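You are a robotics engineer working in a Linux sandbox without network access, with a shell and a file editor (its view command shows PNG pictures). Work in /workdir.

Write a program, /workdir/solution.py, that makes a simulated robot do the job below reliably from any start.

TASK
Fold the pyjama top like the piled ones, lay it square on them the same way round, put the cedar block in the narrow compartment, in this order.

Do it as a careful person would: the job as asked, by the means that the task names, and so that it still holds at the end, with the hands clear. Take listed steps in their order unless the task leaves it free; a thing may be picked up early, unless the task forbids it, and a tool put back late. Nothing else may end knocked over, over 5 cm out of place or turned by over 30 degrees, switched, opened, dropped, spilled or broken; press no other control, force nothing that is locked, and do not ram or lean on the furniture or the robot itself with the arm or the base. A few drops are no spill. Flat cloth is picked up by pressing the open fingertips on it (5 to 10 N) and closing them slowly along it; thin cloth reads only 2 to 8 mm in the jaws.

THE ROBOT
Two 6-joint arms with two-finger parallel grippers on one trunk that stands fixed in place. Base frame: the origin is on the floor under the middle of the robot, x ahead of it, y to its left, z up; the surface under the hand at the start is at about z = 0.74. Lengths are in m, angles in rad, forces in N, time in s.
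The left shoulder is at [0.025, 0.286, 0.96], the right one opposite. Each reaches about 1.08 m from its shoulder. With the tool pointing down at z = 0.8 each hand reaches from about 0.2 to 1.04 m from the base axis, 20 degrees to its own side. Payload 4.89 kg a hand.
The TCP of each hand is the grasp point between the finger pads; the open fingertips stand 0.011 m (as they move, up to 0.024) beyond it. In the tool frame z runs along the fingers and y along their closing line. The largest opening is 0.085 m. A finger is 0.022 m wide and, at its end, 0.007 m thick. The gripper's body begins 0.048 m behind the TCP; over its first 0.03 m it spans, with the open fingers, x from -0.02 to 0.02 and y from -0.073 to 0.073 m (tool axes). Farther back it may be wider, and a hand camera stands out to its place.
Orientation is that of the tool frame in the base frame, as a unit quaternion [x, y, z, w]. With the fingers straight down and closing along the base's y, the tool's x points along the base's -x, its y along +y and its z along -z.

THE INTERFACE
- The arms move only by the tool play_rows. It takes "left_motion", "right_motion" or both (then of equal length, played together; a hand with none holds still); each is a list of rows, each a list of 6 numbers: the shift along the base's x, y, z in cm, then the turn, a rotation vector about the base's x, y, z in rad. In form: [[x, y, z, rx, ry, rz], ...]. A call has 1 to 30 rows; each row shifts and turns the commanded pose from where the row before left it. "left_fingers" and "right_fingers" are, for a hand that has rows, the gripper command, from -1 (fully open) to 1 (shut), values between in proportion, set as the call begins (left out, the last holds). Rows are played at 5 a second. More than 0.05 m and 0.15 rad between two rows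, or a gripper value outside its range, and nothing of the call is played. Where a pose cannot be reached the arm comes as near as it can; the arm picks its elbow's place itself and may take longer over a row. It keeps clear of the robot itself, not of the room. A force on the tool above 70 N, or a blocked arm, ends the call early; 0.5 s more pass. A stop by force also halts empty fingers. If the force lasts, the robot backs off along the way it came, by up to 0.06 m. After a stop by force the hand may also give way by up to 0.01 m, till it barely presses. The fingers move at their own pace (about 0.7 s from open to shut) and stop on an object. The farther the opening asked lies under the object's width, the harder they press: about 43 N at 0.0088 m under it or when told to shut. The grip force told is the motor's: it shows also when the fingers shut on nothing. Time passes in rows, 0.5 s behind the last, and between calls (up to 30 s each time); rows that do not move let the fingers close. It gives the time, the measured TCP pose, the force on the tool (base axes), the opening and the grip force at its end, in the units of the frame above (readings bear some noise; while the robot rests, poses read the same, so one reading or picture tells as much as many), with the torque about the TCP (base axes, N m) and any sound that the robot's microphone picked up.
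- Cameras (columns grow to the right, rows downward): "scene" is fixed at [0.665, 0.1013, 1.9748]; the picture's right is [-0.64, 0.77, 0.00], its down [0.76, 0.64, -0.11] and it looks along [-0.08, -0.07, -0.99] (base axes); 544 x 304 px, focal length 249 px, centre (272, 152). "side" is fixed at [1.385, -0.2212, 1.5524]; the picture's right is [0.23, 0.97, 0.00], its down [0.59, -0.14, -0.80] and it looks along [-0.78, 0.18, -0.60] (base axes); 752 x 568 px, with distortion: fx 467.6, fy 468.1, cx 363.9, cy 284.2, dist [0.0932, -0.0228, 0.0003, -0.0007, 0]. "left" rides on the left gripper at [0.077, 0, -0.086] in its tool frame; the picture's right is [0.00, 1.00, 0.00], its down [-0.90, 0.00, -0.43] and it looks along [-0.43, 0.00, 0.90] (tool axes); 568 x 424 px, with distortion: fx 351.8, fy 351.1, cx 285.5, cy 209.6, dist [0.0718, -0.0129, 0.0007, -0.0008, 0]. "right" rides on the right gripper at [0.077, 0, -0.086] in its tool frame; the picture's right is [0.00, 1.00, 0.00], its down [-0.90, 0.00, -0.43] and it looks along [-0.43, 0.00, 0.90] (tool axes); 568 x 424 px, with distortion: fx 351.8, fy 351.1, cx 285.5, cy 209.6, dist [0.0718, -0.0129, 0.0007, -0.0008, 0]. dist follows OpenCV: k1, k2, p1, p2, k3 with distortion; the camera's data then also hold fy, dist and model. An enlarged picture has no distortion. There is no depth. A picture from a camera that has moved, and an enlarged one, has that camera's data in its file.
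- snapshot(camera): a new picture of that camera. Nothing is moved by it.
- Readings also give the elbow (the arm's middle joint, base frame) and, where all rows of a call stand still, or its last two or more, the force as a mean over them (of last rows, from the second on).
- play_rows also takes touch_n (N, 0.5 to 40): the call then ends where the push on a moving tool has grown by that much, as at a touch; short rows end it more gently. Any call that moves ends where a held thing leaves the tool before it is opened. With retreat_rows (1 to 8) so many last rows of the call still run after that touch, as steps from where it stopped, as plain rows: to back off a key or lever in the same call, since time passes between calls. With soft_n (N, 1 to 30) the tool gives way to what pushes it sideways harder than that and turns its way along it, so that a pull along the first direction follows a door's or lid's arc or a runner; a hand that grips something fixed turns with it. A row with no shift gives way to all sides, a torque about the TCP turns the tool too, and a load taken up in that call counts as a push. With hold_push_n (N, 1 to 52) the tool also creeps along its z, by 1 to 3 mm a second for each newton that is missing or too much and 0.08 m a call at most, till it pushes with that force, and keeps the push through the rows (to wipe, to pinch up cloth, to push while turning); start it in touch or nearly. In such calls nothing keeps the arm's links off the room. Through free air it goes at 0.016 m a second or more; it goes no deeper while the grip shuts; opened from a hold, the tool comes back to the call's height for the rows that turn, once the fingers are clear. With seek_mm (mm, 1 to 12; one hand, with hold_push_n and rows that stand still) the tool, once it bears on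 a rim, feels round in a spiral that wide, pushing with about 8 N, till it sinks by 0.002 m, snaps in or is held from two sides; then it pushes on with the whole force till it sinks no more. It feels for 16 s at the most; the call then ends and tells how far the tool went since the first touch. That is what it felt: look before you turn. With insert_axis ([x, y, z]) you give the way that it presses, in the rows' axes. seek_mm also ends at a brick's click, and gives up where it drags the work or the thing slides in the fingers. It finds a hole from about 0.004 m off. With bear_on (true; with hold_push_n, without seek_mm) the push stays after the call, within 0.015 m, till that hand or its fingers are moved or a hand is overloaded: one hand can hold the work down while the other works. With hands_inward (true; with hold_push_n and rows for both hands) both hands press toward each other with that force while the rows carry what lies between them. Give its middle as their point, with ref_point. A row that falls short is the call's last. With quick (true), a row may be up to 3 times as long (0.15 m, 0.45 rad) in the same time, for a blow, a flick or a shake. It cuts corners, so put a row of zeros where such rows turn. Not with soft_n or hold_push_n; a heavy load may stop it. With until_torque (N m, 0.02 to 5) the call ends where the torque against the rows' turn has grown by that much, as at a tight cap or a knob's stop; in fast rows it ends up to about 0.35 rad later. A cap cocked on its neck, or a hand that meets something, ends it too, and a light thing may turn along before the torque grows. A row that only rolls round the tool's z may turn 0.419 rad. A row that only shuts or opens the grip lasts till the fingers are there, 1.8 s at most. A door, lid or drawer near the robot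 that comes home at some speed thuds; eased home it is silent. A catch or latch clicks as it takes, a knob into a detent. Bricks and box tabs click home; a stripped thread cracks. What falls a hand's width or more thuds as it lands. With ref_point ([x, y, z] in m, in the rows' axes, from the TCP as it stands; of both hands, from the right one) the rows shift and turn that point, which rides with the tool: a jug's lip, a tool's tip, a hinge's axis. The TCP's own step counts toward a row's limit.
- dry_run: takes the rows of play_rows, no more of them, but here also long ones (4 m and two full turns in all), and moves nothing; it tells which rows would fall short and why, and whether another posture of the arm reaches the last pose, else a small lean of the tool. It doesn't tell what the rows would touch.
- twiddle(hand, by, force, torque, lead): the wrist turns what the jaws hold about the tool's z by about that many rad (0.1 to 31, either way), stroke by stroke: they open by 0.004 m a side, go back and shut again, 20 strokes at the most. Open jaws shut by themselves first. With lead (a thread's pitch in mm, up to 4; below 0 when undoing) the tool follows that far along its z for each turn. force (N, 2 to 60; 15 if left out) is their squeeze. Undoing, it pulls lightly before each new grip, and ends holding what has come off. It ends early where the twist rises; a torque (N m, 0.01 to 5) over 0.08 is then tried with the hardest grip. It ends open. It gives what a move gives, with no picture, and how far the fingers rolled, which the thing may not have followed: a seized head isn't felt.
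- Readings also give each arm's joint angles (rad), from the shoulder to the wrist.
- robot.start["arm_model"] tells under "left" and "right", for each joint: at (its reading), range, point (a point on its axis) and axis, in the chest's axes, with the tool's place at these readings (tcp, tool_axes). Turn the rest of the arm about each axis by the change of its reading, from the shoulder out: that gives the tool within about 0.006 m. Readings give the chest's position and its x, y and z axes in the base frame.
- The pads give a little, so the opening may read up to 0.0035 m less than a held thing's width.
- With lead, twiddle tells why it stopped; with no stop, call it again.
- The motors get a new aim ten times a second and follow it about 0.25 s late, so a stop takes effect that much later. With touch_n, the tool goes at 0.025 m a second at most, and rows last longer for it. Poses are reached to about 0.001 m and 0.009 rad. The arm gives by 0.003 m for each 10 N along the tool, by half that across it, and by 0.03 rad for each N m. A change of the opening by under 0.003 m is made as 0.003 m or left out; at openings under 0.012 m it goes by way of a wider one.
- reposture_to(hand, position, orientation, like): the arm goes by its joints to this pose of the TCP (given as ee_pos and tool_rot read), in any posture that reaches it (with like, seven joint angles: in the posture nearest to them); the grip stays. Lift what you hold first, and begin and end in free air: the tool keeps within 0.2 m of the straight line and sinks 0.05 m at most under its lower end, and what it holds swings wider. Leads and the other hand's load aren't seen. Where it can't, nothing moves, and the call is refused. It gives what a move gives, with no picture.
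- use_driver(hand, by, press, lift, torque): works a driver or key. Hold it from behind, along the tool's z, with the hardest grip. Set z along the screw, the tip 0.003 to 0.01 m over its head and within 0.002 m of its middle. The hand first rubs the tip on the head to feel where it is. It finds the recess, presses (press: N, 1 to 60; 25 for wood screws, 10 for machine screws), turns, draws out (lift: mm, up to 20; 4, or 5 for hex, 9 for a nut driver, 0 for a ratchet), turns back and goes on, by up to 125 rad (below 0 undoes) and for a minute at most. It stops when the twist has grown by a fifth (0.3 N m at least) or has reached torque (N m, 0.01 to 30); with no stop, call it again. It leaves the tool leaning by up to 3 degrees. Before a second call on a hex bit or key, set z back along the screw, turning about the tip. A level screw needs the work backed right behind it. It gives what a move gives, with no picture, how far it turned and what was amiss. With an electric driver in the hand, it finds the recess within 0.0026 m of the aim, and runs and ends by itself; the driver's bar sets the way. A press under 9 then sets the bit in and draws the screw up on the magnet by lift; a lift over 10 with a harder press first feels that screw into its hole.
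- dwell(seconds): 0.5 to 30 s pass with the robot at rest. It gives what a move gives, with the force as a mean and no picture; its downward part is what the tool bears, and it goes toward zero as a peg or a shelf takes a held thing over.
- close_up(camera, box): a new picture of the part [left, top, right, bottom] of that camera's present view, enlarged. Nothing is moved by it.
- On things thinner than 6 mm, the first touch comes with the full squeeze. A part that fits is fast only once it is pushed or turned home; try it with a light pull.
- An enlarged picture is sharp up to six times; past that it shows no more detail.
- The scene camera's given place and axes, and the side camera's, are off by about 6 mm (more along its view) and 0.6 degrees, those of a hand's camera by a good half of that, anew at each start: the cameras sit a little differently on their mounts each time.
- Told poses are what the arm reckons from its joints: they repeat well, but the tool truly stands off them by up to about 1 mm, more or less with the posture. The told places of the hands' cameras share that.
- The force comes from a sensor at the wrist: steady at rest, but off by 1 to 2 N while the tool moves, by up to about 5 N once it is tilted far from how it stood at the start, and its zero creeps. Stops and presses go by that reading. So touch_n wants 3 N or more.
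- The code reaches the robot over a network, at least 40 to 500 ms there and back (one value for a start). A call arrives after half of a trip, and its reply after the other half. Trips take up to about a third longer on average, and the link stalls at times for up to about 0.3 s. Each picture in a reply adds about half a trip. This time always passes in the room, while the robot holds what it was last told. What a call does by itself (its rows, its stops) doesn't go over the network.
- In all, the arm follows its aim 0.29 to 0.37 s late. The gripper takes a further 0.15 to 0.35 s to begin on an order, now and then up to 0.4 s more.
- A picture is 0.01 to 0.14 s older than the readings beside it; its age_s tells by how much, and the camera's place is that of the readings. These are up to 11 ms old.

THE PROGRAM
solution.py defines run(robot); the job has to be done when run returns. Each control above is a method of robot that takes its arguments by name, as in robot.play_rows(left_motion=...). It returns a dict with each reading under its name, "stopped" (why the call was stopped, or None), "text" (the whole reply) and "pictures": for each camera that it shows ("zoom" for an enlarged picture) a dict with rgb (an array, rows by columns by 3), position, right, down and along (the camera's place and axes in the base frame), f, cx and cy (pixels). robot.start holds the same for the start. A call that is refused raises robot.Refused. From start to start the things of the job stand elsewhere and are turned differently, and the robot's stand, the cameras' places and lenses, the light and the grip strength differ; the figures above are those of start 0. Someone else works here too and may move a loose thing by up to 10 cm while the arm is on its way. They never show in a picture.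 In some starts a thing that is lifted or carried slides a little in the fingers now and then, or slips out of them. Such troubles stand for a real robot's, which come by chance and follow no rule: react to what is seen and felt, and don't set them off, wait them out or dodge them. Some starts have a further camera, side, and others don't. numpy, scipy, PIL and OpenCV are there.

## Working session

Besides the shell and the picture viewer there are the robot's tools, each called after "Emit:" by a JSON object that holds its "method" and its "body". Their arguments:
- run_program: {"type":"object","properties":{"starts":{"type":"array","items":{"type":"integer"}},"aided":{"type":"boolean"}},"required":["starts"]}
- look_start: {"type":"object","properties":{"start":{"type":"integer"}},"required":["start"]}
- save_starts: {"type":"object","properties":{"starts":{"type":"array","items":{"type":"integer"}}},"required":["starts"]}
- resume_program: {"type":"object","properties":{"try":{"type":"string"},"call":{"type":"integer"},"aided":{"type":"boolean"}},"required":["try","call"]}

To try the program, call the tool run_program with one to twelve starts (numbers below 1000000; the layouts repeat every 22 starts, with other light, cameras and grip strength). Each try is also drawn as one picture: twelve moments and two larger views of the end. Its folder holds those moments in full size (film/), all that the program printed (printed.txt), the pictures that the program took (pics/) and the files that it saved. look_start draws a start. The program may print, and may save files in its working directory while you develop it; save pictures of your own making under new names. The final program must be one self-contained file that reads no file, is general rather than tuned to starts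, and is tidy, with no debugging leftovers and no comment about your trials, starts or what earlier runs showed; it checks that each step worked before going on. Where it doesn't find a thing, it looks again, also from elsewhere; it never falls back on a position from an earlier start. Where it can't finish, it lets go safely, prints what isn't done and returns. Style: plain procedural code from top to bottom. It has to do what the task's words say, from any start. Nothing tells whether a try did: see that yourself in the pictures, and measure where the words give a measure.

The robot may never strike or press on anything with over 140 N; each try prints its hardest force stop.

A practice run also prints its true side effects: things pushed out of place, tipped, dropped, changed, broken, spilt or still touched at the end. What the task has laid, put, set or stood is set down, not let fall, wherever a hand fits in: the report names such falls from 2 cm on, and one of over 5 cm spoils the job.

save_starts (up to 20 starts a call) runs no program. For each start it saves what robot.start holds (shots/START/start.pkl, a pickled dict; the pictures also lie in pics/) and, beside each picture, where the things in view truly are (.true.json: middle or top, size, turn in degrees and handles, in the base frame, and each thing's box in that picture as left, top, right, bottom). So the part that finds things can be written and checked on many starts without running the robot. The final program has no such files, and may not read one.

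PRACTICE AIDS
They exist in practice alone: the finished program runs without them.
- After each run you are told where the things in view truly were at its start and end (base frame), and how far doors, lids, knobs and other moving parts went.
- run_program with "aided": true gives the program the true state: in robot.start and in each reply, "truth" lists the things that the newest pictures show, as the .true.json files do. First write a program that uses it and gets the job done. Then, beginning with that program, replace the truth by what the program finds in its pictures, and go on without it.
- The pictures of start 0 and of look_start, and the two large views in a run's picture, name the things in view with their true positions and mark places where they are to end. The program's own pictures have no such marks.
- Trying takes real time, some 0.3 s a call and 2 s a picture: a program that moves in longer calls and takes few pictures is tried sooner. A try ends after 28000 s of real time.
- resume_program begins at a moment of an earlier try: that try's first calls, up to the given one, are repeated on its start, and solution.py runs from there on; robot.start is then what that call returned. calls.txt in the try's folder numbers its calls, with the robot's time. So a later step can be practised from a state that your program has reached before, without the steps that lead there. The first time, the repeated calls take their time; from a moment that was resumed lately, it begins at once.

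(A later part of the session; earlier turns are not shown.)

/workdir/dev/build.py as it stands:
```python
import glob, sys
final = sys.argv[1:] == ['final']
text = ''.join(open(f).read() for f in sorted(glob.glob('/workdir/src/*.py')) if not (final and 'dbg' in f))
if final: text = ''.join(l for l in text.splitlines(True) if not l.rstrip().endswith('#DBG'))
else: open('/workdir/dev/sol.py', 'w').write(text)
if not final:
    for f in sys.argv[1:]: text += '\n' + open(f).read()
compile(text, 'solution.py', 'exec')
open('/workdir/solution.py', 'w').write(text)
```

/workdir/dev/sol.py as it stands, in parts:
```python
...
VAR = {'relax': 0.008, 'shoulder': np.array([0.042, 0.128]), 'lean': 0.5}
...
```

```bash
cd /workdir; cat src/60_spread.py src/70_fold.py
```

```text
# ---------------------------------------------------------------- spreading the top

SHORT_RUN = 0.26        # so far the top is drawn along when only its upper part has to lie flat
SMOOTHING = 0.09        # so far it is pulled back by its hem after it has been laid down by its shoulders


def best_place(footprint, reaches, near, angles, liking=lambda angle: 0.0):
    """The frame in which a footprint has most room and the hands reach best, with its score.

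    Each reach is (hand, point in the frame, height, greatest lean)."""
    grid = np.array(list(itertools.product(np.arange(0.2, 1.1, 0.0125), np.arange(-0.6, 0.61, 0.025))))
    edge = along_line(footprint, 0.04, closed=True)
    options = []
    for angle in angles:
        room = map_values(state["room"], grid[:, None] + to_table([0, 0, angle], edge)).min(1)
        spare = np.min([spare_reach(hand, grid + to_table([0, 0, angle], point), height, lean)
                        for hand, point, height, lean in reaches], axis=0)
        score = np.minimum(room, 0.06) + 4 * np.minimum(room - 0.012, 0) + np.minimum(spare, 0.04)
        score += np.minimum(spare, 0) + liking(angle) - 0.03 * np.linalg.norm(grid - near, axis=1)
        options.append((np.r_[grid[score.argmax()], angle], score.max()))
    return max(options, key=lambda option: option[1])


def folding_ease(bed):
    """The score of the hardest of the three folds for a top that lies on this bed, or somewhat off it."""
    try:
        sides = [plan_side_fold(bed + [0.015, 0.015 * mirror[1] * np.cos(bed[2]), 0], CUFF * mirror, HEM_CORNER * mirror)[0]
                 for mirror in BOTH_SIDES]
        return min(*sides, plan_hem_fold(bed, [LENGTH, 0.07] * BOTH_SIDES)[0])
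    except Failed:
        return -1.0


def choose_beds():
    """Choose where the top is folded, its collar away from the pile's, and where it is laid to turn it round."""
    sides = -np.sign(np.cos(pile_frame()[2]))
    reaches = []
    for hand in HANDS:
        own = [1, sides * SIDE[hand]]
        far, near = (HEM_CORNER * own, CUFF * own)[::int(sides)]
        reaches += [(hand, far, 0, 0.1), (OTHER[hand], near, 0, 0.1), (hand, HEM_CORNER * own * [1, 0.45], 0, -0.05),
                    (hand, (SHOULDER - [SMOOTHING, 0]) * own, 0, -0.1), (hand, (LENGTH, SHOULDER[1] * own[1]), LENGTH, 0.9)]
    footprint = OUTLINE - np.outer((OUTLINE[:, 0] < CUFF[0] + 0.01) & (OUTLINE[:, 0] >= SHOULDER[0] - 0.01), [SMOOTHING - 0.01, 0])
    options = []
    for turn, y in itertools.product((0, 0.15, -0.15, 0.3, -0.3, 0.45, -0.45, 0.6, -0.6), (0, 0.15, -0.15)):
        angle = (1 - sides) * np.pi / 2 + turn
        bed, score = best_place(footprint, reaches, (0.55, y) - direction(angle) * LENGTH / 2, [angle])
        if score > max([option[0] for option in options], default=-9) - 0.04:
            options.append((score + folding_ease(bed) - 0.01 * abs(turn), bed))
        if options[-1][0] > 0.125:
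            break
    dbg('bed options', len(options), max(o[0] for o in options)) #DBG
    state["bed"] = max(options, key=lambda option: option[0])[1]
    reaches = [(h, SHOULDER * side, 0, 0.0) for h in HANDS for side in BOTH_SIDES]
    reaches += [(h, (SHORT_RUN + 0.05, 0.14 * SIDE[h]), LENGTH, 0.9) for h in HANDS]
    state["cross_bed"], _ = best_place(rectangle(0, SHORT_RUN + 0.08, -0.2, 0.2), reaches, (0.5, 0), (-np.pi / 2, np.pi / 2))
    dbg('beds', state["bed"], state["cross_bed"]) #DBG


def draw_out(cloth, end):
    """Hang the top from one end and lay it down lengthwise. Returns where that end and the other lie."""
    spot, closing = end_spot(cloth, end)
    hand = nearer_hand(spot)
    reaches = [(hand, (-0.35, 0), 0.55, 0.6), (hand, (0.25, 0), 0, 0.0), (OTHER[hand], (-0.27, 0), 0, 0.0)]
    frame, _ = best_place(rectangle(-0.34, 0.28, -0.13, 0.13), reaches + [(hand, (-0.25, 0), 0, 0.0)], spot,
                          np.arange(-np.pi, np.pi, np.pi / 12), lambda angle: -0.02 * abs(np.cos(angle)))
    start, tail, finish = to_table(frame, [(-0.35, 0), (-0.22, 0), (0.25, 0)])
    yaw = min(yaws_for(closing), key=lambda y: abs(y - heading(spot - shoulder(hand)[:2])))
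    last_yaw = yaws_for(frame[2])[0]
    travel({hand: pose(spot, 0.2, yaw), OTHER[hand]: rest_pose(OTHER[hand])})
    pinch({hand: grip_pose(hand, spot, 0.002, yaw)}, END_PINCH)
    move({hand: [pose((spot + cloth["centre"]) / 2, 0.3, yaw), pose(cloth["centre"], 0.5, yaw), pose(start, 0.55, last_yaw)]})
    hold_still([hand], 2)
    check_hold([hand])
    move({hand: [pose(start, 0.5, last_yaw), pose(finish, 0.01, last_yaw)]})
    let_go([hand], direction(frame[2]))
    return np.array([finish, tail])


def lift_and_lay(spots, closings, width, span, depth, places, lean=0.0):
    """Hang the top between two spots, pull it taut and lay it down with the held edge leading.

    places(order) lists frames whose x runs from the held edge back along the cloth, each with the side
    of it that the left hand takes, the length of the way and a cost.
    Returns the frame that was taken and where the two spots have come to lie."""
    def plans(grips, order):
        slack = min(np.linalg.norm(spots[0] - spots[1]), span - 0.015)
        for frame, sides, run, cost in places(order):
            turn = line_turn(grips, frame, sides)
            route = [(run, slack, depth + 0.035, 0), (run, span + 0.03, depth + 0.01, 0), (run - 0.1, span, depth - 0.04, 0),
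                     (0.1, span, 0.105, lean), (0, span, 0.008, lean)]
            lifted = {h: pose(g[:2], 0.18, g[3]) for h, g in grips.items()}
            laying = [{h: pose(to_table(frame, (x, sides * SIDE[h] * y / 2)), z, g[3] + turn, pointing(direction(frame[2]), a))
                       for h, g in grips.items()} for x, y, z, a in route]
            pairs = [lifted, halfway(lifted, laying[0])] + laying
            yield {h: np.array([pair[h] for pair in pairs]) for h in HANDS}, cost + 0.01 * abs(turn)

    _, grips, further = two_hand_grips(spots, closings, plans)
    pinch(grips, width)
    move({h: p[:3] for h, p in further.items()})
    taut = pull_taut(span + 0.03 - np.linalg.norm(further["left"][2, :2] - further["right"][2, :2]))
    laying = with_span({h: p[3:] for h, p in further.items()}, taut - 0.006)
    move(laying, step=0.035)
    back = unit(laying["left"][-2, :2] - laying["left"][-1, :2])
    hs('laid') #DBG
    let_go(HANDS, -back)
    held = np.array([laying[h][-1, :2] for h in HANDS])
    return np.r_[held.mean(0), heading(back)], held


def spread_between_ends(cloth, ends):
    """Hold the top by two opposite ends and lay it down doubled. Returns where they and its tail lie."""
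    spots, closings = zip(*(end_spot(cloth, end) for end in ends))
    options = []
    for sides in (1, -1):
        reaches = [(h, (x, 0.25 * sides * SIDE[h]), z, lean) for h in HANDS
                   for x, z, lean in ((0, 0, 0.2), (0.36, 0.34, 0.7))]
        reaches += [(h, (0.2, 0.05 * sides * SIDE[OTHER[h]]), 0, 0.0) for h in HANDS]
        frame, score = best_place(rectangle(-0.04, 0.31, -0.28, 0.28), reaches, cloth["centre"],
                                  np.arange(-np.pi, np.pi, np.pi / 12), lambda angle: 0.02 * sides * np.cos(angle))
        options.append((frame, sides, 0.36, -score))
    options = [option[:3] + (option[3] - min(o[3] for o in options),) for option in options]
    laid, held = lift_and_lay(spots, closings, END_PINCH, 0.49, 0.3, lambda order: options)
    return np.vstack([held, to_table(laid, (0.3, 0))])


def spread_by_hem(cloth, corners):
    """Hang the top by the corners of its hem and lay it on its bed, which brings out its collar."""
    spots, closings = zip(*(end_spot(cloth, corner) for corner in corners))
    frame = np.r_[to_table(state["bed"], (LENGTH - 0.01, 0)), state["bed"][2] + np.pi]
    places = [(frame, np.sign(np.cos(frame[2])), LENGTH + 0.05, 0.0)]
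    lift_and_lay(spots, closings, END_PINCH, 0.28, LENGTH - 0.015, lambda order: places, 0.3)
    return state["bed"]


def spread_by_shoulders(cloth, frame, shoulders):
    """Hang the top by its shoulders and lay it front down beyond its bed, or crosswise if the arms would cross.

    Returns the frame in which it should lie then."""
    spots = [edge_spot(cloth, point, -direction(frame[2]), 0.012) for point in shoulders]
    inset = SHOULDER[0] + 0.01
    bed, cross_bed = (np.r_[to_table(state[k], (x, 0)), state[k][2]] for k, x in (("bed", inset - SMOOTHING), ("cross_bed", inset)))
    sides = np.sign(np.cos(bed[2]))
    left_spot = int((sides > 0) == shows_front(cloth, frame))

    def places(order):
        if order["left"] == left_spot:
            return [(bed, sides, LENGTH + 0.02, 0.0)]
        return [(cross_bed + [x, 0, 0], side, SHORT_RUN, 0.12 + 0.1 * x) for side in (1, -1) for x in (0.0, 0.05)]

    laid, _ = lift_and_lay(spots, [frame[2]] * 2, EDGE_PINCH, 2 * SHOULDER[1], LENGTH - SHOULDER[0], places, 0.5)
    return np.r_[to_table(laid, (-inset, 0)), laid[2]]


def wants_smoothing(cloth, frame):
    """Whether the top lies beyond its bed, front down and with its hem spread."""
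    hem = hem_corners(cloth, frame)
    beyond_bed = np.r_[to_table(state["bed"], (-SMOOTHING, 0)), state["bed"][2]]
    spread = hem[:, 0].min() > LENGTH - 0.08 and 0.25 < hem[0, 1] - hem[1, 1] < 0.34
    return frames_agree(frame, beyond_bed, 0.055, 0.3) and spread and not shows_front(cloth, frame)


def smooth_by_hem(cloth, frame):
    """Pull the top onto its bed by its hem, which draws out what is curled under at its shoulders."""
    bed = state["bed"]
    spots = [edge_spot(cloth, corner, direction(frame[2]), 0.012)
             for corner in to_table(frame, hem_corners(cloth, frame) - [0, 0.018] * BOTH_SIDES)]
    span = np.linalg.norm(spots[0] - spots[1])
    goals = to_table(bed, [LENGTH - 0.004, span / 2] * BOTH_SIDES)
    turn, lean = wrap(bed[2] - frame[2]), pointing(-direction(bed[2]), 0.3)

    def plans(grips, order):
        yield {h: np.array([pose((spots[k] + goals[k]) / 2, 0.03, grips[h][3] + turn, lean),
                            pose(goals[k], 0.008, grips[h][3] + turn, lean)]) for h, k in order.items()}, 0.0

    _, grips, further = two_hand_grips(spots, [frame[2]] * 2, plans)
    pinch(grips, EDGE_PINCH)
    move(with_span(further, pull_taut(0.024) - 0.008), step=0.015)
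    let_go(HANDS, direction(bed[2]))
    return bed


def spreading_step(cloth, collar, expected, held, steps):
    """Take the next step toward a flat top, given the steps so far and where the last one held and left it.

    Returns the frame in which the top should lie now, if that is known, and the points that it was held by."""
    frame, last, recent = expected if collar is None else collar, steps[-1], steps[-7:]
    both_hands = recent[-2:] != ["trouble"] * 2
    crosswise = expected is not None and frames_agree(expected, state["cross_bed"], 0.07, 0.1)
    if both_hands and frame is not None and wants_smoothing(cloth, frame):
        steps.append("smooth")
        return smooth_by_hem(cloth, frame), ()
    if both_hands and (collar is not None or crosswise) and recent.count("shoulders") < 4 - recent.count("smooth") // 3:
        steps.append("shoulders")
        shoulders = to_table(frame, SHOULDER * BOTH_SIDES) if collar is None else shoulder_points(cloth, collar)
        return spread_by_shoulders(cloth, frame, shoulders), ()
    hem = find_hem(cloth, frame)
    if both_hands and hem is not None and last not in ("start", "draw", "hem") and recent.count("hem") < 2:
        steps.append("hem")
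        return spread_by_hem(cloth, hem), ()
    ends = farthest_ends(cloth, held[:2] if last == "ends" else ())
    drawn_out = len(steps) > 2 and np.linalg.norm(ends[0] - ends[1]) > (0.43 if last == "draw" else 0.47)
    if both_hands and drawn_out and recent[-2:] != ["ends"] * 2:
        steps.append("ends")
        return None, spread_between_ends(cloth, ends)
    if last == "ends":
        end = apex(cloth, held)
    elif last == "draw":
        end = max(ends, key=lambda e: np.linalg.norm(e - held[0]))
    else:
        end = sorted(ends, key=lambda e: np.linalg.norm(e - (0.5, 0)))[recent.count("trouble") // 2 % 2]
    steps.append("draw")
    return None, draw_out(cloth, end)


def spread_top():
    """Work on the top until it lies flat on its bed, front down. Returns what is seen of it and its frame."""
    near, expected, held, steps = state["top"][0][:2], None, (), ["start"]
    while len(steps) < VAR.get('rounds', 40) and steps[-6:] != ["trouble"] * 6:
        done = len(steps)
        if state['reading']['time'] > VAR.get('cap', 1e9): break #DBG
        try:
            put_down()
            cloth = look_at_top(find_top() if steps[-3:] == ["trouble"] * 3 else near)
            near, collar = cloth["centre"], find_collar(cloth, expected, 0.0033 if steps[-1] == "ends" else 0.0027)
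            dbg('top: %.3f long, %.3f m2, collar %.1f' % (np.linalg.norm(np.subtract(*farthest_ends(cloth))), cloth['area'], 1000 * cloth['misfit']), truth1()) #DBG
            show('top', cloth['view'], [to_table(collar, OUTLINE)] if collar is not None else [], cloth) #DBG
            flaw = "its collar does not show" if collar is None else flaw_of(cloth, collar, np.clip(steps.count("smooth") - 1, 0, 3))
            if flaw is None:
                return cloth, squared(cloth, collar)
            expected, held = spreading_step(cloth, collar, expected, held, steps)
            say(f"spread the top ({steps[-1]}), since {flaw}")
            near = np.mean(held, axis=0) if expected is None else to_table(expected, (LENGTH / 2, 0))
        except Failed as trouble:
            say(f"once more: {trouble}")
            dbg('was', steps[done:]) #DBG
            steps[done:], expected = ["trouble"], None
    raise Failed("the top would not lie flat")

# ---------------------------------------------------------------- folding the top

FOLD_WIDTHS = np.array([0.089, 0.085])      # from the middle to a side fold, at the sleeve and at the hem
HEM_LANDING = 0.04                          # from the collar to where the fingers lay the hem down


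def plan_fold(spots, goals, closing, lean, landing, height=0.0):
    """Plan how an edge, pinched at two spots, is carried over in an arc to lie at the goals."""
    def plans(grips, order):
        further = {}
        for hand, k in order.items():
            way = goals[k] - spots[k]
            rise = 0.3 * np.linalg.norm(way) + 0.008
            further[hand] = np.array([pose(spots[k] + way * (1 - np.cos(np.pi * s)) / 2, rise * np.sin(np.pi * s) + landing * s,
                                           grips[hand][3], pointing(-unit(way), lean * s) + (1 - s) * grips[hand][4:])
                                      for s in np.linspace(0, 1, 7)[1:]])
        yield further, 0.0

    return two_hand_grips(spots, [closing] * 2, plans, height)


def plan_side_fold(frame, cuff, corner, wider=0.0):
    """Plan the fold of one side in over the back, by the tip of its sleeve and the corner of the hem."""
    side = np.sign(cuff[1])
    spots = np.array([cuff + [0.005, -0.012 * side], corner + [-0.017, -0.01 * side]])
    goals = spots * [1, -1] + np.outer(2 * FOLD_WIDTHS + wider, [0, side])
    return plan_fold(to_table(frame, spots), to_table(frame, goals), frame[2] + np.pi / 2, 0.6, 0.012 + 0.003 * (side < 0))


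def plan_hem_fold(frame, spots):
    """Plan the fold of the lower half up over the sleeves."""
    goals = spots * [-1, 1] + [HEM_LANDING, 0] + spots.mean(0) * [1, -1]
    return plan_fold(to_table(frame, spots), to_table(frame, goals), frame[2], 0.5, 0.022, 0.002)


def fold_over(plan, wider):
    """Carry out a fold, if both hands get a firm hold. Returns whether they did."""
    _, grips, further = plan
    travel({h: g + RAISED for h, g in grips.items()}, {h: EDGE_PINCH + wider for h in HANDS})
    close_on_cloth(grips, EDGE_PINCH + wider)
    if min(opening(h) for h in HANDS) < FIRM_HOLD:
        let_go(HANDS)
        return False
    move(further, step=0.025)
    check_hold(HANDS)
    hs('landed') #DBG
    let_go(HANDS, unit(further["left"][-1, :2] - grips["left"][:2]))
    return True


def end_spots(cloth, frame, length, inset):
    """Two spots on the end of the folded top that lies away from its collar, each near one side."""
    edges = [outermost(cloth, frame, side * [0, 1], (length - 0.07, length - 0.02))[1] for side in BOTH_SIDES]
    return np.array([edge_spot(cloth, to_table(frame, (length, y - inset * side[1])), direction(frame[2]), 0.01)
                     for y, side in zip(edges, BOTH_SIDES)])


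def side_widths(cloth, frame, length):
    """How far the cloth reaches to either side, in bands from the shoulders on."""
    starts = np.arange(0.04, length - 0.05, 0.03)
    return np.array([[abs(outermost(cloth, frame, side * [0, 1], (x, x + 0.03))[1]) for x in starts] for side in BOTH_SIDES])


def fold_top(cloth, frame):
    """Fold the flat top into a packet. Returns what is seen of it, its frame and its length."""
    for side, name in enumerate(("one side in", "the other side in", "the hem up")):
        say(f"folding {name}")
        for wider in WIDER:
            if side < 2:
                plan = plan_side_fold(frame, cuffs(cloth, frame)[side], hem_corners(cloth, frame)[side], wider)
            else:
                plan = plan_hem_fold(frame, to_frame(frame, end_spots(cloth, frame, LENGTH, 0.015)))
            folded = fold_over(plan, wider)
            if folded and side == 2:
                return look_at_packet(frame)
            cloth = look_at_top(to_table(frame, (LENGTH / 2, 0)), 0.006)
            collar = fit_line(cloth["depth"], COLLAR[4:-4], frame)
            dbg('fold look', folded, to_frame(frame, collar[:2]), collar[2] - frame[2], truth1()) #DBG
            if np.linalg.norm(collar[:2] - frame[:2]) < 0.03:
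                frame = np.r_[collar[:2], frame[2]]
            show('fold', cloth['view'], [to_table(frame, rectangle(0, LENGTH, -0.09, 0.09))], cloth, 0.26) #DBG
            if folded:
                break
        else:
            raise Failed("the fingers hold no cloth")
        widths = side_widths(cloth, frame, LENGTH)[:side + 1]
        dbg('widths', widths.min(1), widths.max(1)) #DBG
        if widths.max() > 0.105 or widths.min() < 0.064:
            raise Failed("a side fold is off its line")


def look_at_packet(frame):
    """Look at the folded top and check its size. Returns what is seen of it, its frame and its length."""
    cloth = look_at_top(to_table(frame, (0.15, 0)), 0.014, plumb=True)
    box, size = bounding_box(cloth["outline"])
    angle = frame[2] + wrap(box[2] - frame[2], np.pi / 2)
    outline = to_frame(np.r_[box[:2], angle], cloth["outline"])
    length, width = np.ptp(outline, axis=0)
    frame = np.r_[box[:2] - length / 2 * direction(angle), angle]
    show('fold', cloth['view'], [to_table(frame, rectangle(0, length, -width / 2, width / 2))], cloth, 0.26) #DBG
    dbg('packet %.3f x %.3f fill %.3f' % (length, width, cloth["area"] / (length * width)), truth1()) #DBG
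    if np.abs([length, width] - PILE_SIZE).max() > 0.02 or cloth["area"] < 0.85 * length * width:
        raise Failed("the folded top is not of the piled ones' size")
    return cloth, frame, length
```

```bash
cd /workdir; cat src/75_stack.py src/80_block.py src/90_run.py
```

```text
# ---------------------------------------------------------------- the tray and its pile

TRAY_SIZE, TRAY_HEIGHT = np.array([0.33, 0.22]), 0.022
PILE_SIZE, PILE_HEIGHT, STACK_HEIGHT = np.array([0.223, 0.184]), 0.048, 0.066
PILE_OUTLINE = np.array([[-0.096, 0.0], [-0.099, 0.026], [-0.106, 0.049], [-0.095, 0.063], [-0.086, 0.087], [-0.07, 0.09],
                         [0.09, 0.084], [0.103, 0.076], [0.108, 0.06], [0.11, 0.0]])
COMPARTMENT, COMPARTMENT_SIZE, COMPARTMENT_FLOOR = np.array([-0.124, 0.0]), np.array([0.064, 0.2]), 0.006


def mirrored(half):
    """Evenly spaced points on a line and on its mirror image beyond the x axis."""
    return np.vstack([along_line(np.asarray(half) * mirror, 0.005) for mirror in BOTH_SIDES])


def fit_outline(mask, line, guesses):
    """The frame, near one of the guesses, in which a line lies on the outline of the mask's largest region."""
    blobs = regions(opened(mask, 3), 0.01)
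    if not blobs:
        return None
    depth = cv2.GaussianBlur(signed_distance(ndimage.binary_fill_holes(blobs[0])), (0, 0), 0.8)
    frames = [fit_line(depth, line, fit_line(depth, line, guess, 0.01)) for guess in guesses]
    gaps = [np.abs(map_values(depth, to_table(frame, line))) for frame in frames]
    best = np.argmin(np.mean(gaps, axis=1))
    dbg('fit', frames[best], np.percentile(gaps[best], [50, 70, 95]), np.mean(gaps, axis=1)) #DBG
    return frames[best] if np.percentile(gaps[best], 70) < 0.005 else None


def cloth_on_tray(view, margin):
    """Where a view shows well lit cloth on the tray and round it."""
    cloth = view["seen"] & (view["yellow"] > 0.5) & (view["red"] < view["yellow"])
    cloth &= map_polygon(box_corners(*state["tray"], margin))
    if not cloth.any():
        raise Failed("the pile is not to be seen")
    return opened(cloth & (view["bright"] > 0.65 * np.median(view["bright"][cloth])), 5)


def locate_tray():
    """Measure the tray by its end with the narrow compartment. The x of its frame runs toward the pile."""
    x, y = TRAY_SIZE / 2
    rim = np.vstack([mirrored([[-0.02, y], [0.02 - x, y]]), mirrored([[-x, y - 0.02], [-x, 0.0]])])
    for turn in (0.0, 0.5, -0.5):
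        tray = state["tray"][0]
        picture = look_at(at_height(to_table(tray, (-0.11, 0)), TABLE_Z + TRAY_HEIGHT), 0.42, turn)
        dump('tray', [picture]) #DBG
        view = top_view([picture], TABLE_Z + TRAY_HEIGHT)
        around = map_polygon(box_corners(tray, TRAY_SIZE, 0.03)) & map_polygon(box_corners(*state["table"], -0.004))
        tray = fit_outline(view["seen"] & around & (view["red"] + view["yellow"] > 0.27), rim, [tray])
        if tray is not None and view["seen"][map_polygon(to_table(tray, rectangle(-x - 0.004, -0.1, -0.08, 0.08)))].all():
            state["tray"] = tray, TRAY_SIZE
            map_free_space()
            return tray
        look_round(("tray",))
    raise Failed("the tray cannot be made out")


def print_place(view, pile):
    """The middle, in the pile's frame, and the area of the white print on whatever lies uppermost there."""
    within = view["seen"] & map_polygon(box_corners(pile, PILE_SIZE, -0.008))
    level = np.median(view["bright"][within])
    white = mask_points(opened(within & (view["yellow"] < 0.2) & (view["red"] < 0.1) & (view["bright"] > level), 3))
    return (to_frame(pile, white.mean(0)) if len(white) else np.zeros(2)), len(white) * MAP_CELL ** 2


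def neck_place(view, pile):
    """Where, in the pile's frame, the curved seam of the uppermost top's neckline lies."""
    shade = np.log(view["bright"] + 0.01)
    grooves = np.clip(cv2.GaussianBlur(shade, (0, 0), 1.6) - cv2.GaussianBlur(shade, (0, 0), 0.5), -0.05, 0.05)
    places = np.array(list(itertools.product(np.arange(-0.1, -0.02, 0.0015), np.arange(-0.04, 0.04, 0.0015))))
    arc = direction(np.linspace(-1.25, 1.25, 41)) - [0.6, 0]
    match = np.max([map_values(grooves, to_table(pile, places[:, None] + arc * size)).mean(1)
                    for size in itertools.product((0.058, 0.066), (0.052, 0.058, 0.064))], axis=0)
    return places[match.argmax()]


def pile_frame():
    """The pile's frame. Its x runs from the collars toward the folded ends."""
    tray, pile = state["tray"][0], state["pile_in_tray"]
    return np.r_[to_table(tray, pile[:2]), tray[2] + pile[2]]


def locate_pile():
    """Measure the pile, and the print and the neckline of its upper top."""
    for turn in (0.0, 0.5, -0.5):
        tray = locate_tray()
        pile = np.r_[to_table(tray, (0.044, 0)), tray[2]]
        picture = look_at(at_height(pile[:2], TABLE_Z + PILE_HEIGHT), 0.46, turn)
        dump('pile', [picture]) #DBG
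        view = top_view([picture], TABLE_Z + PILE_HEIGHT - 0.006)
        pile = fit_outline(cloth_on_tray(view, 0.02), mirrored(PILE_OUTLINE), [pile, pile + [0, 0, np.pi]])
        if pile is not None:
            state["pile_in_tray"] = np.r_[to_frame(tray, pile[:2]), pile[2] - tray[2]]
            view = top_view([picture], TABLE_Z + PILE_HEIGHT)
            state["print"], state["neck"] = print_place(view, pile), neck_place(view, pile)
            dbg('tray', tray, np.degrees(wrap(tray[2])) + 90, 'pile', pile, np.degrees(wrap(pile[2])) + 90, state["print"], state["neck"]) #DBG
            return pile
    raise Failed("the pile cannot be made out")


def slide_tray(goal):
    """Take the tray by its rim at the narrow compartment and slide it until it stands in that frame."""
    rim = (0.004 - TRAY_SIZE[0] / 2, 0)
    for _ in range(3):
        tray = locate_tray()
        if frames_agree(tray, goal, 0.012, 0.06):
            return
        hand = nearer_hand(tray)
        yaw = yaws_for(tray[2])[0]
        grip = grip_pose(hand, to_table(tray, rim), 0.011, yaw)
        travel({hand: grip + RAISED}, {hand: 0.045})
        move({hand: [grip + [0, 0, 0.02, 0, 0, 0]]})
        if not move({hand: [grip]}, step=0.005, touch_n=6):
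            hold_still([hand], 1, {hand: 0.0})
            hs('rim', [hand]) #DBG
            if 0.002 < opening(hand) < 0.014:
                end = grip_pose(hand, to_table(goal, rim), 0.011, yaw + wrap(goal[2] - tray[2]))
                move({hand: [end]}, step=0.005, touch_n=20)
                hs('slid', [hand]) #DBG
                state["tray"] = tray + np.r_[measured_pose(hand)[:2] - grip[:2], 0], TRAY_SIZE
            hold_still([hand], 1, {hand: 0.035})
        move({hand: [shifted(hand, z=0.12)]})
    raise Failed("the tray does not slide")


def plan_laying(spots, closing, pile, length):
    """Plan how the packet is hung from two spots on its folded end and laid on the pile, that end last."""
    half, sides, end = np.linalg.norm(spots[0] - spots[1]) / 2 + 0.003, np.sign(np.cos(pile[2])), length / 2 - 0.016
    route = ((end - 0.3, 0.01, 0.3), (end - 0.28, 0.009, 0.225), (end - 0.12, 0.005, PILE_HEIGHT + 0.075),
             (end, 0.001, PILE_HEIGHT + 0.017))
    spare = min(spare_reach(h, to_table(pile, (x, sides * SIDE[h] * half)), z, lean)
                for h in HANDS for (x, _, z), lean in ((route[0], GREATEST_LEAN), (route[-1], 0.55)))
    if spare < -0.01:
        raise Failed("the pile is too far away for both hands")

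    def plans(grips, order):
        turn, further = line_turn(grips, pile, sides), {}
        for hand, grip in grips.items():
            tilt = to_table([0, 0, turn], grip[4:])
            lift = [pose(grip[:2] - back * direction(closing), z, grip[3], grip[4:])
                    for back, z in ((0.02, 0.105), (0.15, 0.215), (0.15, 0.3))]
            lay = [pose(to_table(pile, (x, y + sides * SIDE[hand] * half)), z, grip[3] + turn, tilt) for x, y, z in route]
            further[hand] = np.array(lift + lay)
        yield further, 3 * max(0.0, 0.015 - spare)

    return two_hand_grips(spots, [closing] * 2, plans, 0.005)


def tray_place_for(spots, closing, length):
    """Where the tray has to stand, slid along its length no farther than need be, for both hands to reach the pile."""
    tray, pile, options = state["tray"][0], pile_frame(), []
    for slide in [0.0] + list(np.arange(0.04, 0.31, 0.02)):
        shift = np.r_[-slide * direction(tray[2]), 0]
        corners = to_frame(state["table"][0], box_corners(tray + shift, TRAY_SIZE))
        if slide and (np.abs(corners) > state["table"][1] / 2 - 0.01).any():
            break
        try:
            options.append((plan_laying(spots, closing, pile + shift, length)[0], tray + shift))
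        except Failed:
            continue
        if options[-1][0] > 0.015:
            break
    if not options:
        raise Failed("both hands cannot reach the pile")
    dbg('tray place', max(options, key=lambda option: option[0]), tray) #DBG
    return max(options, key=lambda option: option[0])[1]


def lay_packet(cloth, frame, length):
    """Hang the packet from its folded end and lay it on the pile, which turns its collar to the top."""
    pile = pile_frame()
    _, grips, further = plan_laying(end_spots(cloth, frame, length, 0.018), frame[2], pile, length)
    pinch(grips, VAR.get('pinch', FOLD_PINCH), ALL_LAYERS)
    move({h: p[:4] for h, p in further.items()}, step=0.03)
    check_hold(HANDS)
    dsnap('carry', r=110) #DBG
    move({h: p[4:] for h, p in further.items()}, step=0.025)
    hs('down') #DBG
    dbg('lean', [np.linalg.norm(measured_pose(h)[4:]) for h in HANDS]) #DBG
    let_go(HANDS, 0.6 * direction(pile[2]), 0.018)


def creases(view, frame):
    """The area of the sharp grooves in the front of the uppermost top, below its collar and beside its print."""
    plain = (signed_distance(view["seen"] & (view["yellow"] > 0.5)) > 0.005).astype(np.float32)
    wide, narrow = (cv2.GaussianBlur(np.log(view["bright"] + 0.01) * plain, (0, 0), sigma)
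                    / np.maximum(cv2.GaussianBlur(plain, (0, 0), sigma), 1e-3) for sigma in (2.5, 0.8))
    front = map_polygon(to_table(frame, rectangle(-0.015, 0.1, -0.07, 0.07)))
    return (front & (plain * (wide - narrow) > 0.08)).sum() * MAP_CELL ** 2


def bulges(points):
    """How far the points stand out, to either side, beyond the line that most of that side keeps."""
    bands = [points[np.abs(points[:, 0] - x) < 0.005, 1] for x in np.arange(-0.08, 0.081, 0.01)]
    return np.array([(side * points[:, 1]).max() - np.median([(side * band).max(initial=0) for band in bands]) for side in (-1, 1)])


def check_stack():
    """Check that the top lies square on the pile and smooth, its print and collar where the piled ones have theirs."""
    locate_tray()
    pile = pile_frame()
    picture = look_at(at_height(pile[:2], TABLE_Z + STACK_HEIGHT), 0.46)
    blobs = regions(cloth_on_tray(top_view([picture], TABLE_Z + STACK_HEIGHT - 0.006), 0.05), 0.01)
    points = to_frame(pile, mask_points(blobs[0])) if blobs else np.zeros((1, 2))
    beyond = np.r_[-points.min(0), points.max(0)] - np.tile(PILE_SIZE / 2, 2)
    view = top_view([picture], TABLE_Z + STACK_HEIGHT)
    place, area = print_place(view, pile)
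    shift, share = place - state["print"][0], area / state["print"][1]
    neck = neck_place(view, pile) - state["neck"]
    grooves = creases(view, np.r_[to_table(pile, shift), pile[2]])
    dump('stack', [picture]) #DBG
    dbg('on pile: beyond', (1000 * beyond).round(), 'print', (1000 * shift).round(), '%.2f' % share, 'neck', (1000 * neck).round(), 'bulge', (1000 * bulges(points)).round(), 'creases %.0f' % (1e6 * grooves), judged()) #DBG
    dsnap('done', at=np.r_[pile[:2], 0.79], r=60) #DBG
    checks = {"stands out": np.abs(beyond).max() < 0.018 and np.abs(beyond[:2] + beyond[2:]).max() < 0.026,
              "is not square": bulges(points).max() < 0.012,
              "lies off the middle": (np.abs([shift, neck]) < [0.029, 0.021]).all(),
              "is creased": share > 0.88 and grooves < 0.0001}
    for flaw, fine in checks.items():
        if not fine:
            raise Failed(f"the top on the pile {flaw}")
    if state['reading']['time'] < VAR.get('force', 0) and not D.get('forced'): D['forced'] = True; raise Failed('for practice') #DBG


def lay_on_pile(cloth, frame, length):
    """Lay the folded top on the pile. Where both hands do not reach that, the tray is slid nearer first."""
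    tray = locate_tray()
    place = tray_place_for(end_spots(cloth, frame, length, 0.018), frame[2], length)
    if np.linalg.norm(place[:2] - tray[:2]) > 0.01:
        say("sliding the tray within reach of both hands")
        state.setdefault("tray_home", tray)
        slide_tray(place)
    locate_pile()
    packet = look_at_packet(frame)
    say("laying the top on the pile")
    lay_packet(*packet)
    check_stack()


def lift_off_tray():
    """Take the top from the tray, on which it lies wholly or in part, and put it down on its bed."""
    say("fetching the top from the tray")
    pile = pile_frame()
    for turn, share in ((0.0, 1.0), (0.5, 0.3), (-0.5, -0.5)):
        view = top_view([look_at(at_height(pile[:2], TABLE_Z + PILE_HEIGHT), 0.5, turn)], TABLE_Z + PILE_HEIGHT / 2)
        cloth = cloth_on_tray(view, 0.15)
        depth = np.minimum(signed_distance(cloth), state["room"] - 0.025)
        outside = mask_points(cloth & ~map_polygon(box_corners(pile, PILE_SIZE, 0.008)))
        if depth.max() > 0.02:
            spot = mask_points(depth == depth.max())[0]
        else:
            toward = to_frame(pile, np.vstack([outside, pile[:2]]).mean(0))
            spot = to_table(pile, share * np.clip(toward, 0.045 - PILE_SIZE / 2, PILE_SIZE / 2 - 0.045))
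        hand = nearer_hand(spot)
        yaw = heading(spot - shoulder(hand)[:2])
        travel({hand: grip_pose(hand, spot, 0.16, yaw)}, {hand: FOLD_PINCH})
        move({hand: [grip_pose(hand, spot, 0.0, yaw)]}, step=0.005, touch_n=4)
        close_on_cloth({hand: measured_pose(hand)}, FOLD_PINCH)
        if holds_cloth(hand):
            return put_down()
        let_go([hand])
    raise Failed("the top is neither on the table nor on the tray")


def return_tray():
    if "tray_home" in state:
        say("pushing the tray back")
        slide_tray(state["tray_home"])
        del state["tray_home"]


def stack_top():
    """Fold the top and lay it on the pile, from the beginning again while that does not come out neat."""
    for attempt in range(VAR.get('folds', 6)):
        try:
            if attempt:
                put_down()
                find_top()
                return_tray()
            return lay_on_pile(*fold_top(*spread_top()))
        except Failed as trouble:
            say(f"not yet: {trouble}")
            if 'would not' in str(trouble): break #DBG
    raise Failed("the top did not come to lie neatly on the pile")

# ---------------------------------------------------------------- the cedar block

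BLOCK_SIZE, BLOCK_HEIGHT = np.array([0.07, 0.038]), 0.022
CARRY_HEIGHT = 0.038


def block_in(picture, base):
    """The frame of the block, standing at that height, if the picture shows all of it."""
    view = top_view([picture], TABLE_Z + base + BLOCK_HEIGHT / 2)
    red, yellow = (cv2.GaussianBlur(view[k], (0, 0), 0.7) for k in ("red", "yellow"))
    cedar = view["seen"] & map_polygon(box_corners(*state["table"], 0.01)) & (red > 0.36) & (red - yellow > 0.06)
    for blob in regions(opened(ndimage.binary_fill_holes(cedar), 5), 0.0015):
        frame, size = bounding_box(mask_points(blob))
        dbg('block', frame, size) #DBG
        if np.abs(size - BLOCK_SIZE - 0.002).max() < 0.013 and view["seen"][map_polygon(box_corners(frame, size, 0.003))].all():
            return frame
    return None


def find_block():
    for turn in (0.0, 0.6, -0.6):
        picture = look_at(at_height(state["block"][0][:2], TABLE_Z), 0.4, turn)
        dump('block', [picture]) #DBG
        frame = block_in(picture, 0.0)
        if frame is not None:
            state["block"] = frame, BLOCK_SIZE
            return frame
        look_round(("block",))
    raise Failed("the cedar block is not to be seen")


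def block_grip(hand, frame):
    """How to take the block: by its ends where the hand has room beside the tray, else by its sides."""
    knuckles = to_table(frame, rectangle(-0.075, 0.075, -0.02, 0.02))
    beyond_tray = np.abs(to_frame(state["tray"][0], along_line(knuckles, 0.01, True))) - TRAY_SIZE / 2
    by_ends = beyond_tray.max(1).min() > 0.0
    yaws = yaws_for(frame[2] + (0 if by_ends else np.pi / 2))
    yaw = min(yaws, key=lambda y: abs(y - heading(frame[:2] - shoulder(hand)[:2])))
    return grip_pose(hand, frame[:2], -0.002 if by_ends else 0.004, yaw), by_ends


def pick_block():
    """Take the block. Returns the hand, its pose on the block and whether it has it by the ends."""
    frame = find_block()
    for _ in range(5):
        hand = nearer_hand(frame)
        grip, by_ends = block_grip(hand, frame)
        travel({hand: grip + RAISED}, {hand: OPEN})
        seen = block_in(snapshot(hand), 0.0)
        if seen is not None and np.linalg.norm(seen[:2] - frame[:2]) < 0.006 and abs(wrap(seen[2] - frame[2], np.pi)) < 0.15:
            break
        frame = find_block() if seen is None else seen
    else:
        raise Failed("the cedar block does not stay in one place")
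    move({hand: [grip + [0, 0, 0.034, 0, 0, 0]]}, fingers={hand: OPEN if by_ends else 0.06})
    if move({hand: [grip]}, step=0.005, touch_n=6):
        raise Failed("a finger met something beside the cedar block")
    width = BLOCK_SIZE[0 if by_ends else 1]
    hold_still([hand], 1, {hand: width - 0.008})
    hs('block', [hand]) #DBG
    move({hand: [grip + [0, 0, CARRY_HEIGHT, 0, 0, 0]]}, step=0.015)
    hs('block', [hand]) #DBG
    if abs(opening(hand) - width + 0.001) > 0.0045:
        raise Failed("the cedar block is not in the fingers")
    return hand, grip, by_ends


def set_block(hand, grip, via, place, closing, floor):
    """Carry the held block low by way of a point and set it down at a place, the fingers closing along a direction."""
    yaw = min(yaws_for(closing), key=lambda y: abs(y - grip[3]) + abs(y - heading(place - shoulder(hand)[:2])))
    height = grip[2] - TABLE_Z
    goal = pose(place, height + floor, yaw, to_table([0, 0, yaw - grip[3]], grip[4:]))
    above = pose(place, height + CARRY_HEIGHT, yaw, goal[4:])
    move({hand: [pose(via, height + CARRY_HEIGHT, grip[3], grip[4:]), above]}, step=0.025)
    touched = move({hand: [goal - [0, 0, 0.008, 0, 0, 0]]}, step=0.003, touch_n=4)
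    hs('set %s' % touched, [hand]) #DBG
    if measured_pose(hand)[2] > goal[2] + 0.008:
        raise Failed("the cedar block came to rest too high")
    hold_still([hand], 1, {hand: min(OPEN, opening(hand) + 0.016)})
    move({hand: [shifted(hand, z=0.15)]}, step=0.03)


def block_is_home():
    tray = state["tray"][0]
    picture = look_at(at_height(to_table(tray, COMPARTMENT), TABLE_Z), 0.35)
    dump('home', [picture]) #DBG
    frame = block_in(picture, COMPARTMENT_FLOOR)
    if frame is None:
        return False
    state["block"] = frame, BLOCK_SIZE
    corners = to_frame(tray, box_corners(frame, BLOCK_SIZE)) - COMPARTMENT
    return bool((np.abs(corners) < COMPARTMENT_SIZE / 2 + 0.002).all())


def store_block():
    for _ in range(6):
        try:
            tray = locate_tray()
            hand, grip, by_ends = pick_block()
            try:
                if by_ends:
                    via = to_table(tray, (COMPARTMENT[0], to_frame(tray, grip[:2])[1]))
                    set_block(hand, grip, via, to_table(tray, COMPARTMENT), tray[2] + np.pi / 2, COMPARTMENT_FLOOR)
                else:
                    set_block(hand, grip, grip[:2], grip[:2], tray[2] + np.pi / 2, 0.0)
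            except Failed:
                if BLOCK_SIZE[1] - 0.005 < opening(hand) < BLOCK_SIZE[0] + 0.004:
                    move({hand: [shifted(hand, z=0.02)]})
                    set_block(hand, grip, grip[:2], grip[:2], grip[3] + np.pi / 2, 0.0)
                raise
            if by_ends and block_is_home():
                return
        except Failed as trouble:
            say(f"once more: {trouble}")
            move({h: [shifted(h, z=0.12)] for h in HANDS})
    raise Failed("the cedar block is not in the narrow compartment")



# ---------------------------------------------------------------- the job

def survey():
    look_round()
    calibrate_cameras()
    locate_pile()
    choose_beds()


def run(robot):
    state.clear()
    state.update(robot=robot, reading=robot.start, mounts={}, table_tint={}, shut={h: False for h in HANDS})
    dinit() #DBG
    stacked = attempted(survey, 2) and attempted(stack_top)
    attempted(put_down, 3)
    returned = attempted(return_tray, 2)
    stored = stacked and attempted(store_block)
    attempted(lambda: travel({h: rest_pose(h) for h in HANDS}, {h: OPEN for h in HANDS}), 2)
    for done, what in ((stacked, "the top is not lying folded on the pile"), (returned, "the tray is not back in its place"),
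                       (stored, "the cedar block is not in the narrow compartment")):
        if not done:
            say(f"not done: {what}")
    say("the hands are at rest")
```

```bash
cd /workdir; cat src/95_dbg.py; cat dev/ov.sh dev/rv.sh
```

```text
import os, pickle, time, re
np.set_printoptions(precision=4, suppress=True, linewidth=250, legacy='1.25')
VAR = {'relax': 0.008, 'shoulder': np.array([0.042, 0.128]), 'lean': 0.5}
D = {'n': 0, 't0': time.time()}
def dinit():
    m = re.search(r'start(\d+)', os.getcwd()); D['start'] = int(m.group(1)) if m else -1
    exec(open('/workdir/dev/variants.py').read(), globals())
def dbg(*a):
    print('[%4.0f %5.1f]' % (time.time() - D['t0'], state['reading']['time']), *a, file=open('log.txt', 'a') if 'start' in D else None)
say = dbg
def dump(name, obj):
    if 'start' not in D: return
    D['n'] += 1
    def pack(o):
        if isinstance(o, dict) and 'rgb' in o:
            return dict(o, rgb=cv2.imencode('.png', o['rgb'])[1].tobytes(), clear=cv2.imencode('.png', o['clear'])[1].tobytes())
        if isinstance(o, dict): return {k: pack(v) for k, v in o.items()}
        if isinstance(o, (list, tuple)): return [pack(v) for v in o]
        return o
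    st = {k: v for k, v in state.items() if k not in ('robot', 'room', 'reading')}
    st['reading'] = {k: v for k, v in state['reading'].items() if k != 'pictures'}
    pickle.dump((pack(obj), pack(st)), open('d%02d_%s.pkl' % (D['n'], name), 'wb'))
def load(path):
    def unpack(o):
        if isinstance(o, dict) and 'rgb' in o:
            return dict(o, rgb=cv2.imdecode(np.frombuffer(o['rgb'], np.uint8), 1), clear=cv2.imdecode(np.frombuffer(o['clear'], np.uint8), 0))
        if isinstance(o, dict): return {k: unpack(v) for k, v in o.items()}
        if isinstance(o, list): return [unpack(v) for v in o]
        return o
    obj, st = pickle.load(open(path, 'rb')); state.update(unpack(st))
    if 'table' in state: map_free_space()
    return unpack(obj)
def render(view, lines=(), cloth=None, half=0.33):
    g = view['bright'] * 135; im = np.dstack([g * np.exp(-view['yellow']), g, g * np.exp(view['red'] - 0.1)])
    im = np.clip(im * view['seen'][..., None], 0, 255).astype(np.uint8)
    if cloth is not None: im[cloth['print']] = (255, 0, 255)
    im = cv2.resize(im, None, fx=2, fy=2, interpolation=cv2.INTER_CUBIC)
    for l in lines: cv2.polylines(im, [np.round(map_cells(l)[:, ::-1] * 2 + 0.5).astype(np.int32)], True, (0, 0, 255), 1)
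    if cloth is not None:
        c = (map_cells((cloth['points'].min(0) + cloth['points'].max(0)) / 2) * 2).astype(int); n = int(half * 1000)
        im = np.pad(im, ((n, n), (n, n), (0, 0)))[c[0]:c[0] + 2 * n, c[1]:c[1] + 2 * n]
    return im
def show(name, view, lines=(), cloth=None, half=0.33):
    if 'start' in D: cv2.imwrite('v%02d_%s.jpg' % (D['n'], name), render(view, lines, cloth, half))
def dsnap(name, at=None, r=None):
    if not VAR.get('snaps', True): return
    D['n'] += 1
    if 'side' not in D:
        try: D['side'] = dict(state['robot'].snapshot(camera='side')['pictures']['side'], camera='side')
        except Exception: D['side'] = None
    p = D['side']
    if p is None: return
    pts = [measured_pose(h)[:3] for h in HANDS if opening(h) < 0.06] or [[0.6, 0, 0.8]]
    if at is not None: pts = [at]
    uv = project(p, np.array(pts)); z = max(q[2] for q in pts)
    c = uv.mean(0); r = r or 90 + 250 * (z - 0.74); c[1] += r * 0.4 * (z > 0.9); H, W = p['rgb'].shape[:2]
    box = [max(0, c[0] - r * 1.3), max(0, c[1] - r), min(W, c[0] + r * 1.3), min(H, c[1] + r)]
    try: rgb = state['robot'].close_up(camera='side', box=[float(b) for b in box])['pictures']['zoom']['rgb']
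    except Exception as e: return dbg('dsnap', e)
    cv2.imwrite('v%02d_%s.jpg' % (D['n'], name), rgb[:, :, ::-1])
def resume(robot, path):
    state.clear(); state.update(robot=robot, reading=robot.start, mounts={}, table_tint={}, shut={h: False for h in HANDS}); dinit()
    obj = load('/workdir/runs/' + path); state['reading'] = robot.dwell(seconds=0.5)
    return obj
def truth(name='yellow pyjama top'):
    t = state.get('truth') or []
    t = t['things'] if isinstance(t, dict) else t
    return [{k: v for k, v in x.items() if k not in ('box', 'name')} for x in t if x['name'] == name]
_snapshot = snapshot
def snapshot(camera):
    reply = state['robot'].snapshot(camera=camera); state['truth'] = reply.get('truth')
    return tagged(reply['pictures'][camera], camera)
def hs(tag, hands=HANDS):
    dbg(tag, *['%s z%.1f w%.1f F%s' % (h[0], 1000 * (measured_pose(h)[2] - TABLE_Z), 1000 * opening(h), state['reading'][h + '_contact_force']) for h in hands])
def truth1():
    t = truth()
    return {k: t[0][k] for k in ('top_z', 'lies_open')} if t else None
def judged():
    t = truth()
    if not t: return ''
    pile = pile_frame(); c = to_frame(pile, np.array(t[0]['corners'])[:, :2]); c = c[np.lexsort((c[:, 1], c[:, 0] > 0))]
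    c = np.vstack([sorted(c[c[:, 0] < 0].tolist(), key=lambda p: p[1]), sorted(c[c[:, 0] > 0].tolist(), key=lambda p: p[1])])
    return 'TRUE c %s neck %s mid %s top %.3f' % ((1000 * c).round().astype(int).tolist(), (1000 * to_frame(pile, t[0]['neck'][:2])).round(), (1000 * to_frame(pile, t[0]['centre'][:2])).round(), t[0]['top_z'])
for r in /workdir/runs/$1_start*; do echo "== ${r##*/}"; grep -E "spread the top|once more|not yet|packet|on pile|not done|fetching|folding|widths" $r/log.txt | python3 -c "
import sys,re
out=[]
for l in sys.stdin:
    t=re.match(r'\[ *\d+ +([\d.]+)\] (.*)',l); s=t.group(2)
    m=re.match(r'spread the top \((\w+)\), since (.*)',s)
    if m: out.append(m.group(1)+('' if 'does not show' in m.group(2) or 'off its bed' in m.group(2) else '['+m.group(2).split()[-1]+']'))
    elif s.startswith('folding'): out.append('F')
    elif s.startswith('widths'): w=[round(1000*float(x)) for x in re.findall(r'0\.\d+',s)]; out.append(str(w) if len(w)>2 else '')
    elif s.startswith('packet'): out.append(s[7:31] if not re.match(r'0\.\d+ x',out[-1]) else '')
    elif 'not done' in s or 'would not' in s: out.append('X')
    else: out.append('\n   <%s %s>'%(t.group(1),s[:230]))
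print(' '.join(out))
"; done
#!/bin/bash
# usage: rv.sh RUN COLS WIDTH PATTERN starts...
r=$1; c=$2; w=$3; p=$4; shift 4
python3 - "$r" "$c" "$w" "$p" "$@" <<'P'
import sys,glob,cv2,numpy as np,re
r,c,w,p,*ss=sys.argv[1:]; c=int(c); w=int(w); rows=[]
ds=[f'/workdir/runs/{r}_start{s}' for s in ss] or sorted(glob.glob(f'/workdir/runs/{r}_*'),key=lambda d:int(re.search(r'start(\d+)',d).group(1)))
tiles=[]
for d in ds:
    fs=[f for f in sorted(glob.glob(d+'/v*.jpg')) if re.search(p.split('@')[0],f.split('/')[-1])]
    if '@' in p: fs=eval('fs['+p.split('@')[1]+']')
    for f in fs:
        im=cv2.imread(f); s=w/max(im.shape[:2]); im=cv2.resize(im,None,fx=s,fy=s,interpolation=cv2.INTER_AREA)
        t=np.zeros((w,w,3),np.uint8); t[:im.shape[0],:im.shape[1]]=im[:w,:w]
        cv2.putText(t,d.split('start')[-1]+' '+f.split('/')[-1][1:-4],(2,13),0,0.45,(255,255,255),1); tiles.append(t)
    if '@' not in p:
        while len(tiles)%c: tiles.append(np.zeros((w,w,3),np.uint8))
while len(tiles)%c: tiles.append(np.zeros((w,w,3),np.uint8))
cv2.imwrite('/tmp/m.png',np.vstack([np.hstack(tiles[i:i+c]) for i in range(0,len(tiles),c)]))
P
```

```bash
cd /workdir; cat > dev/variants.py <<'E'
VAR['rounds'] = 40
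VAR['cap'] = 760
VAR['pinch'] = 0.032
E
python3 dev/build.py
```

```text
(no output)
```

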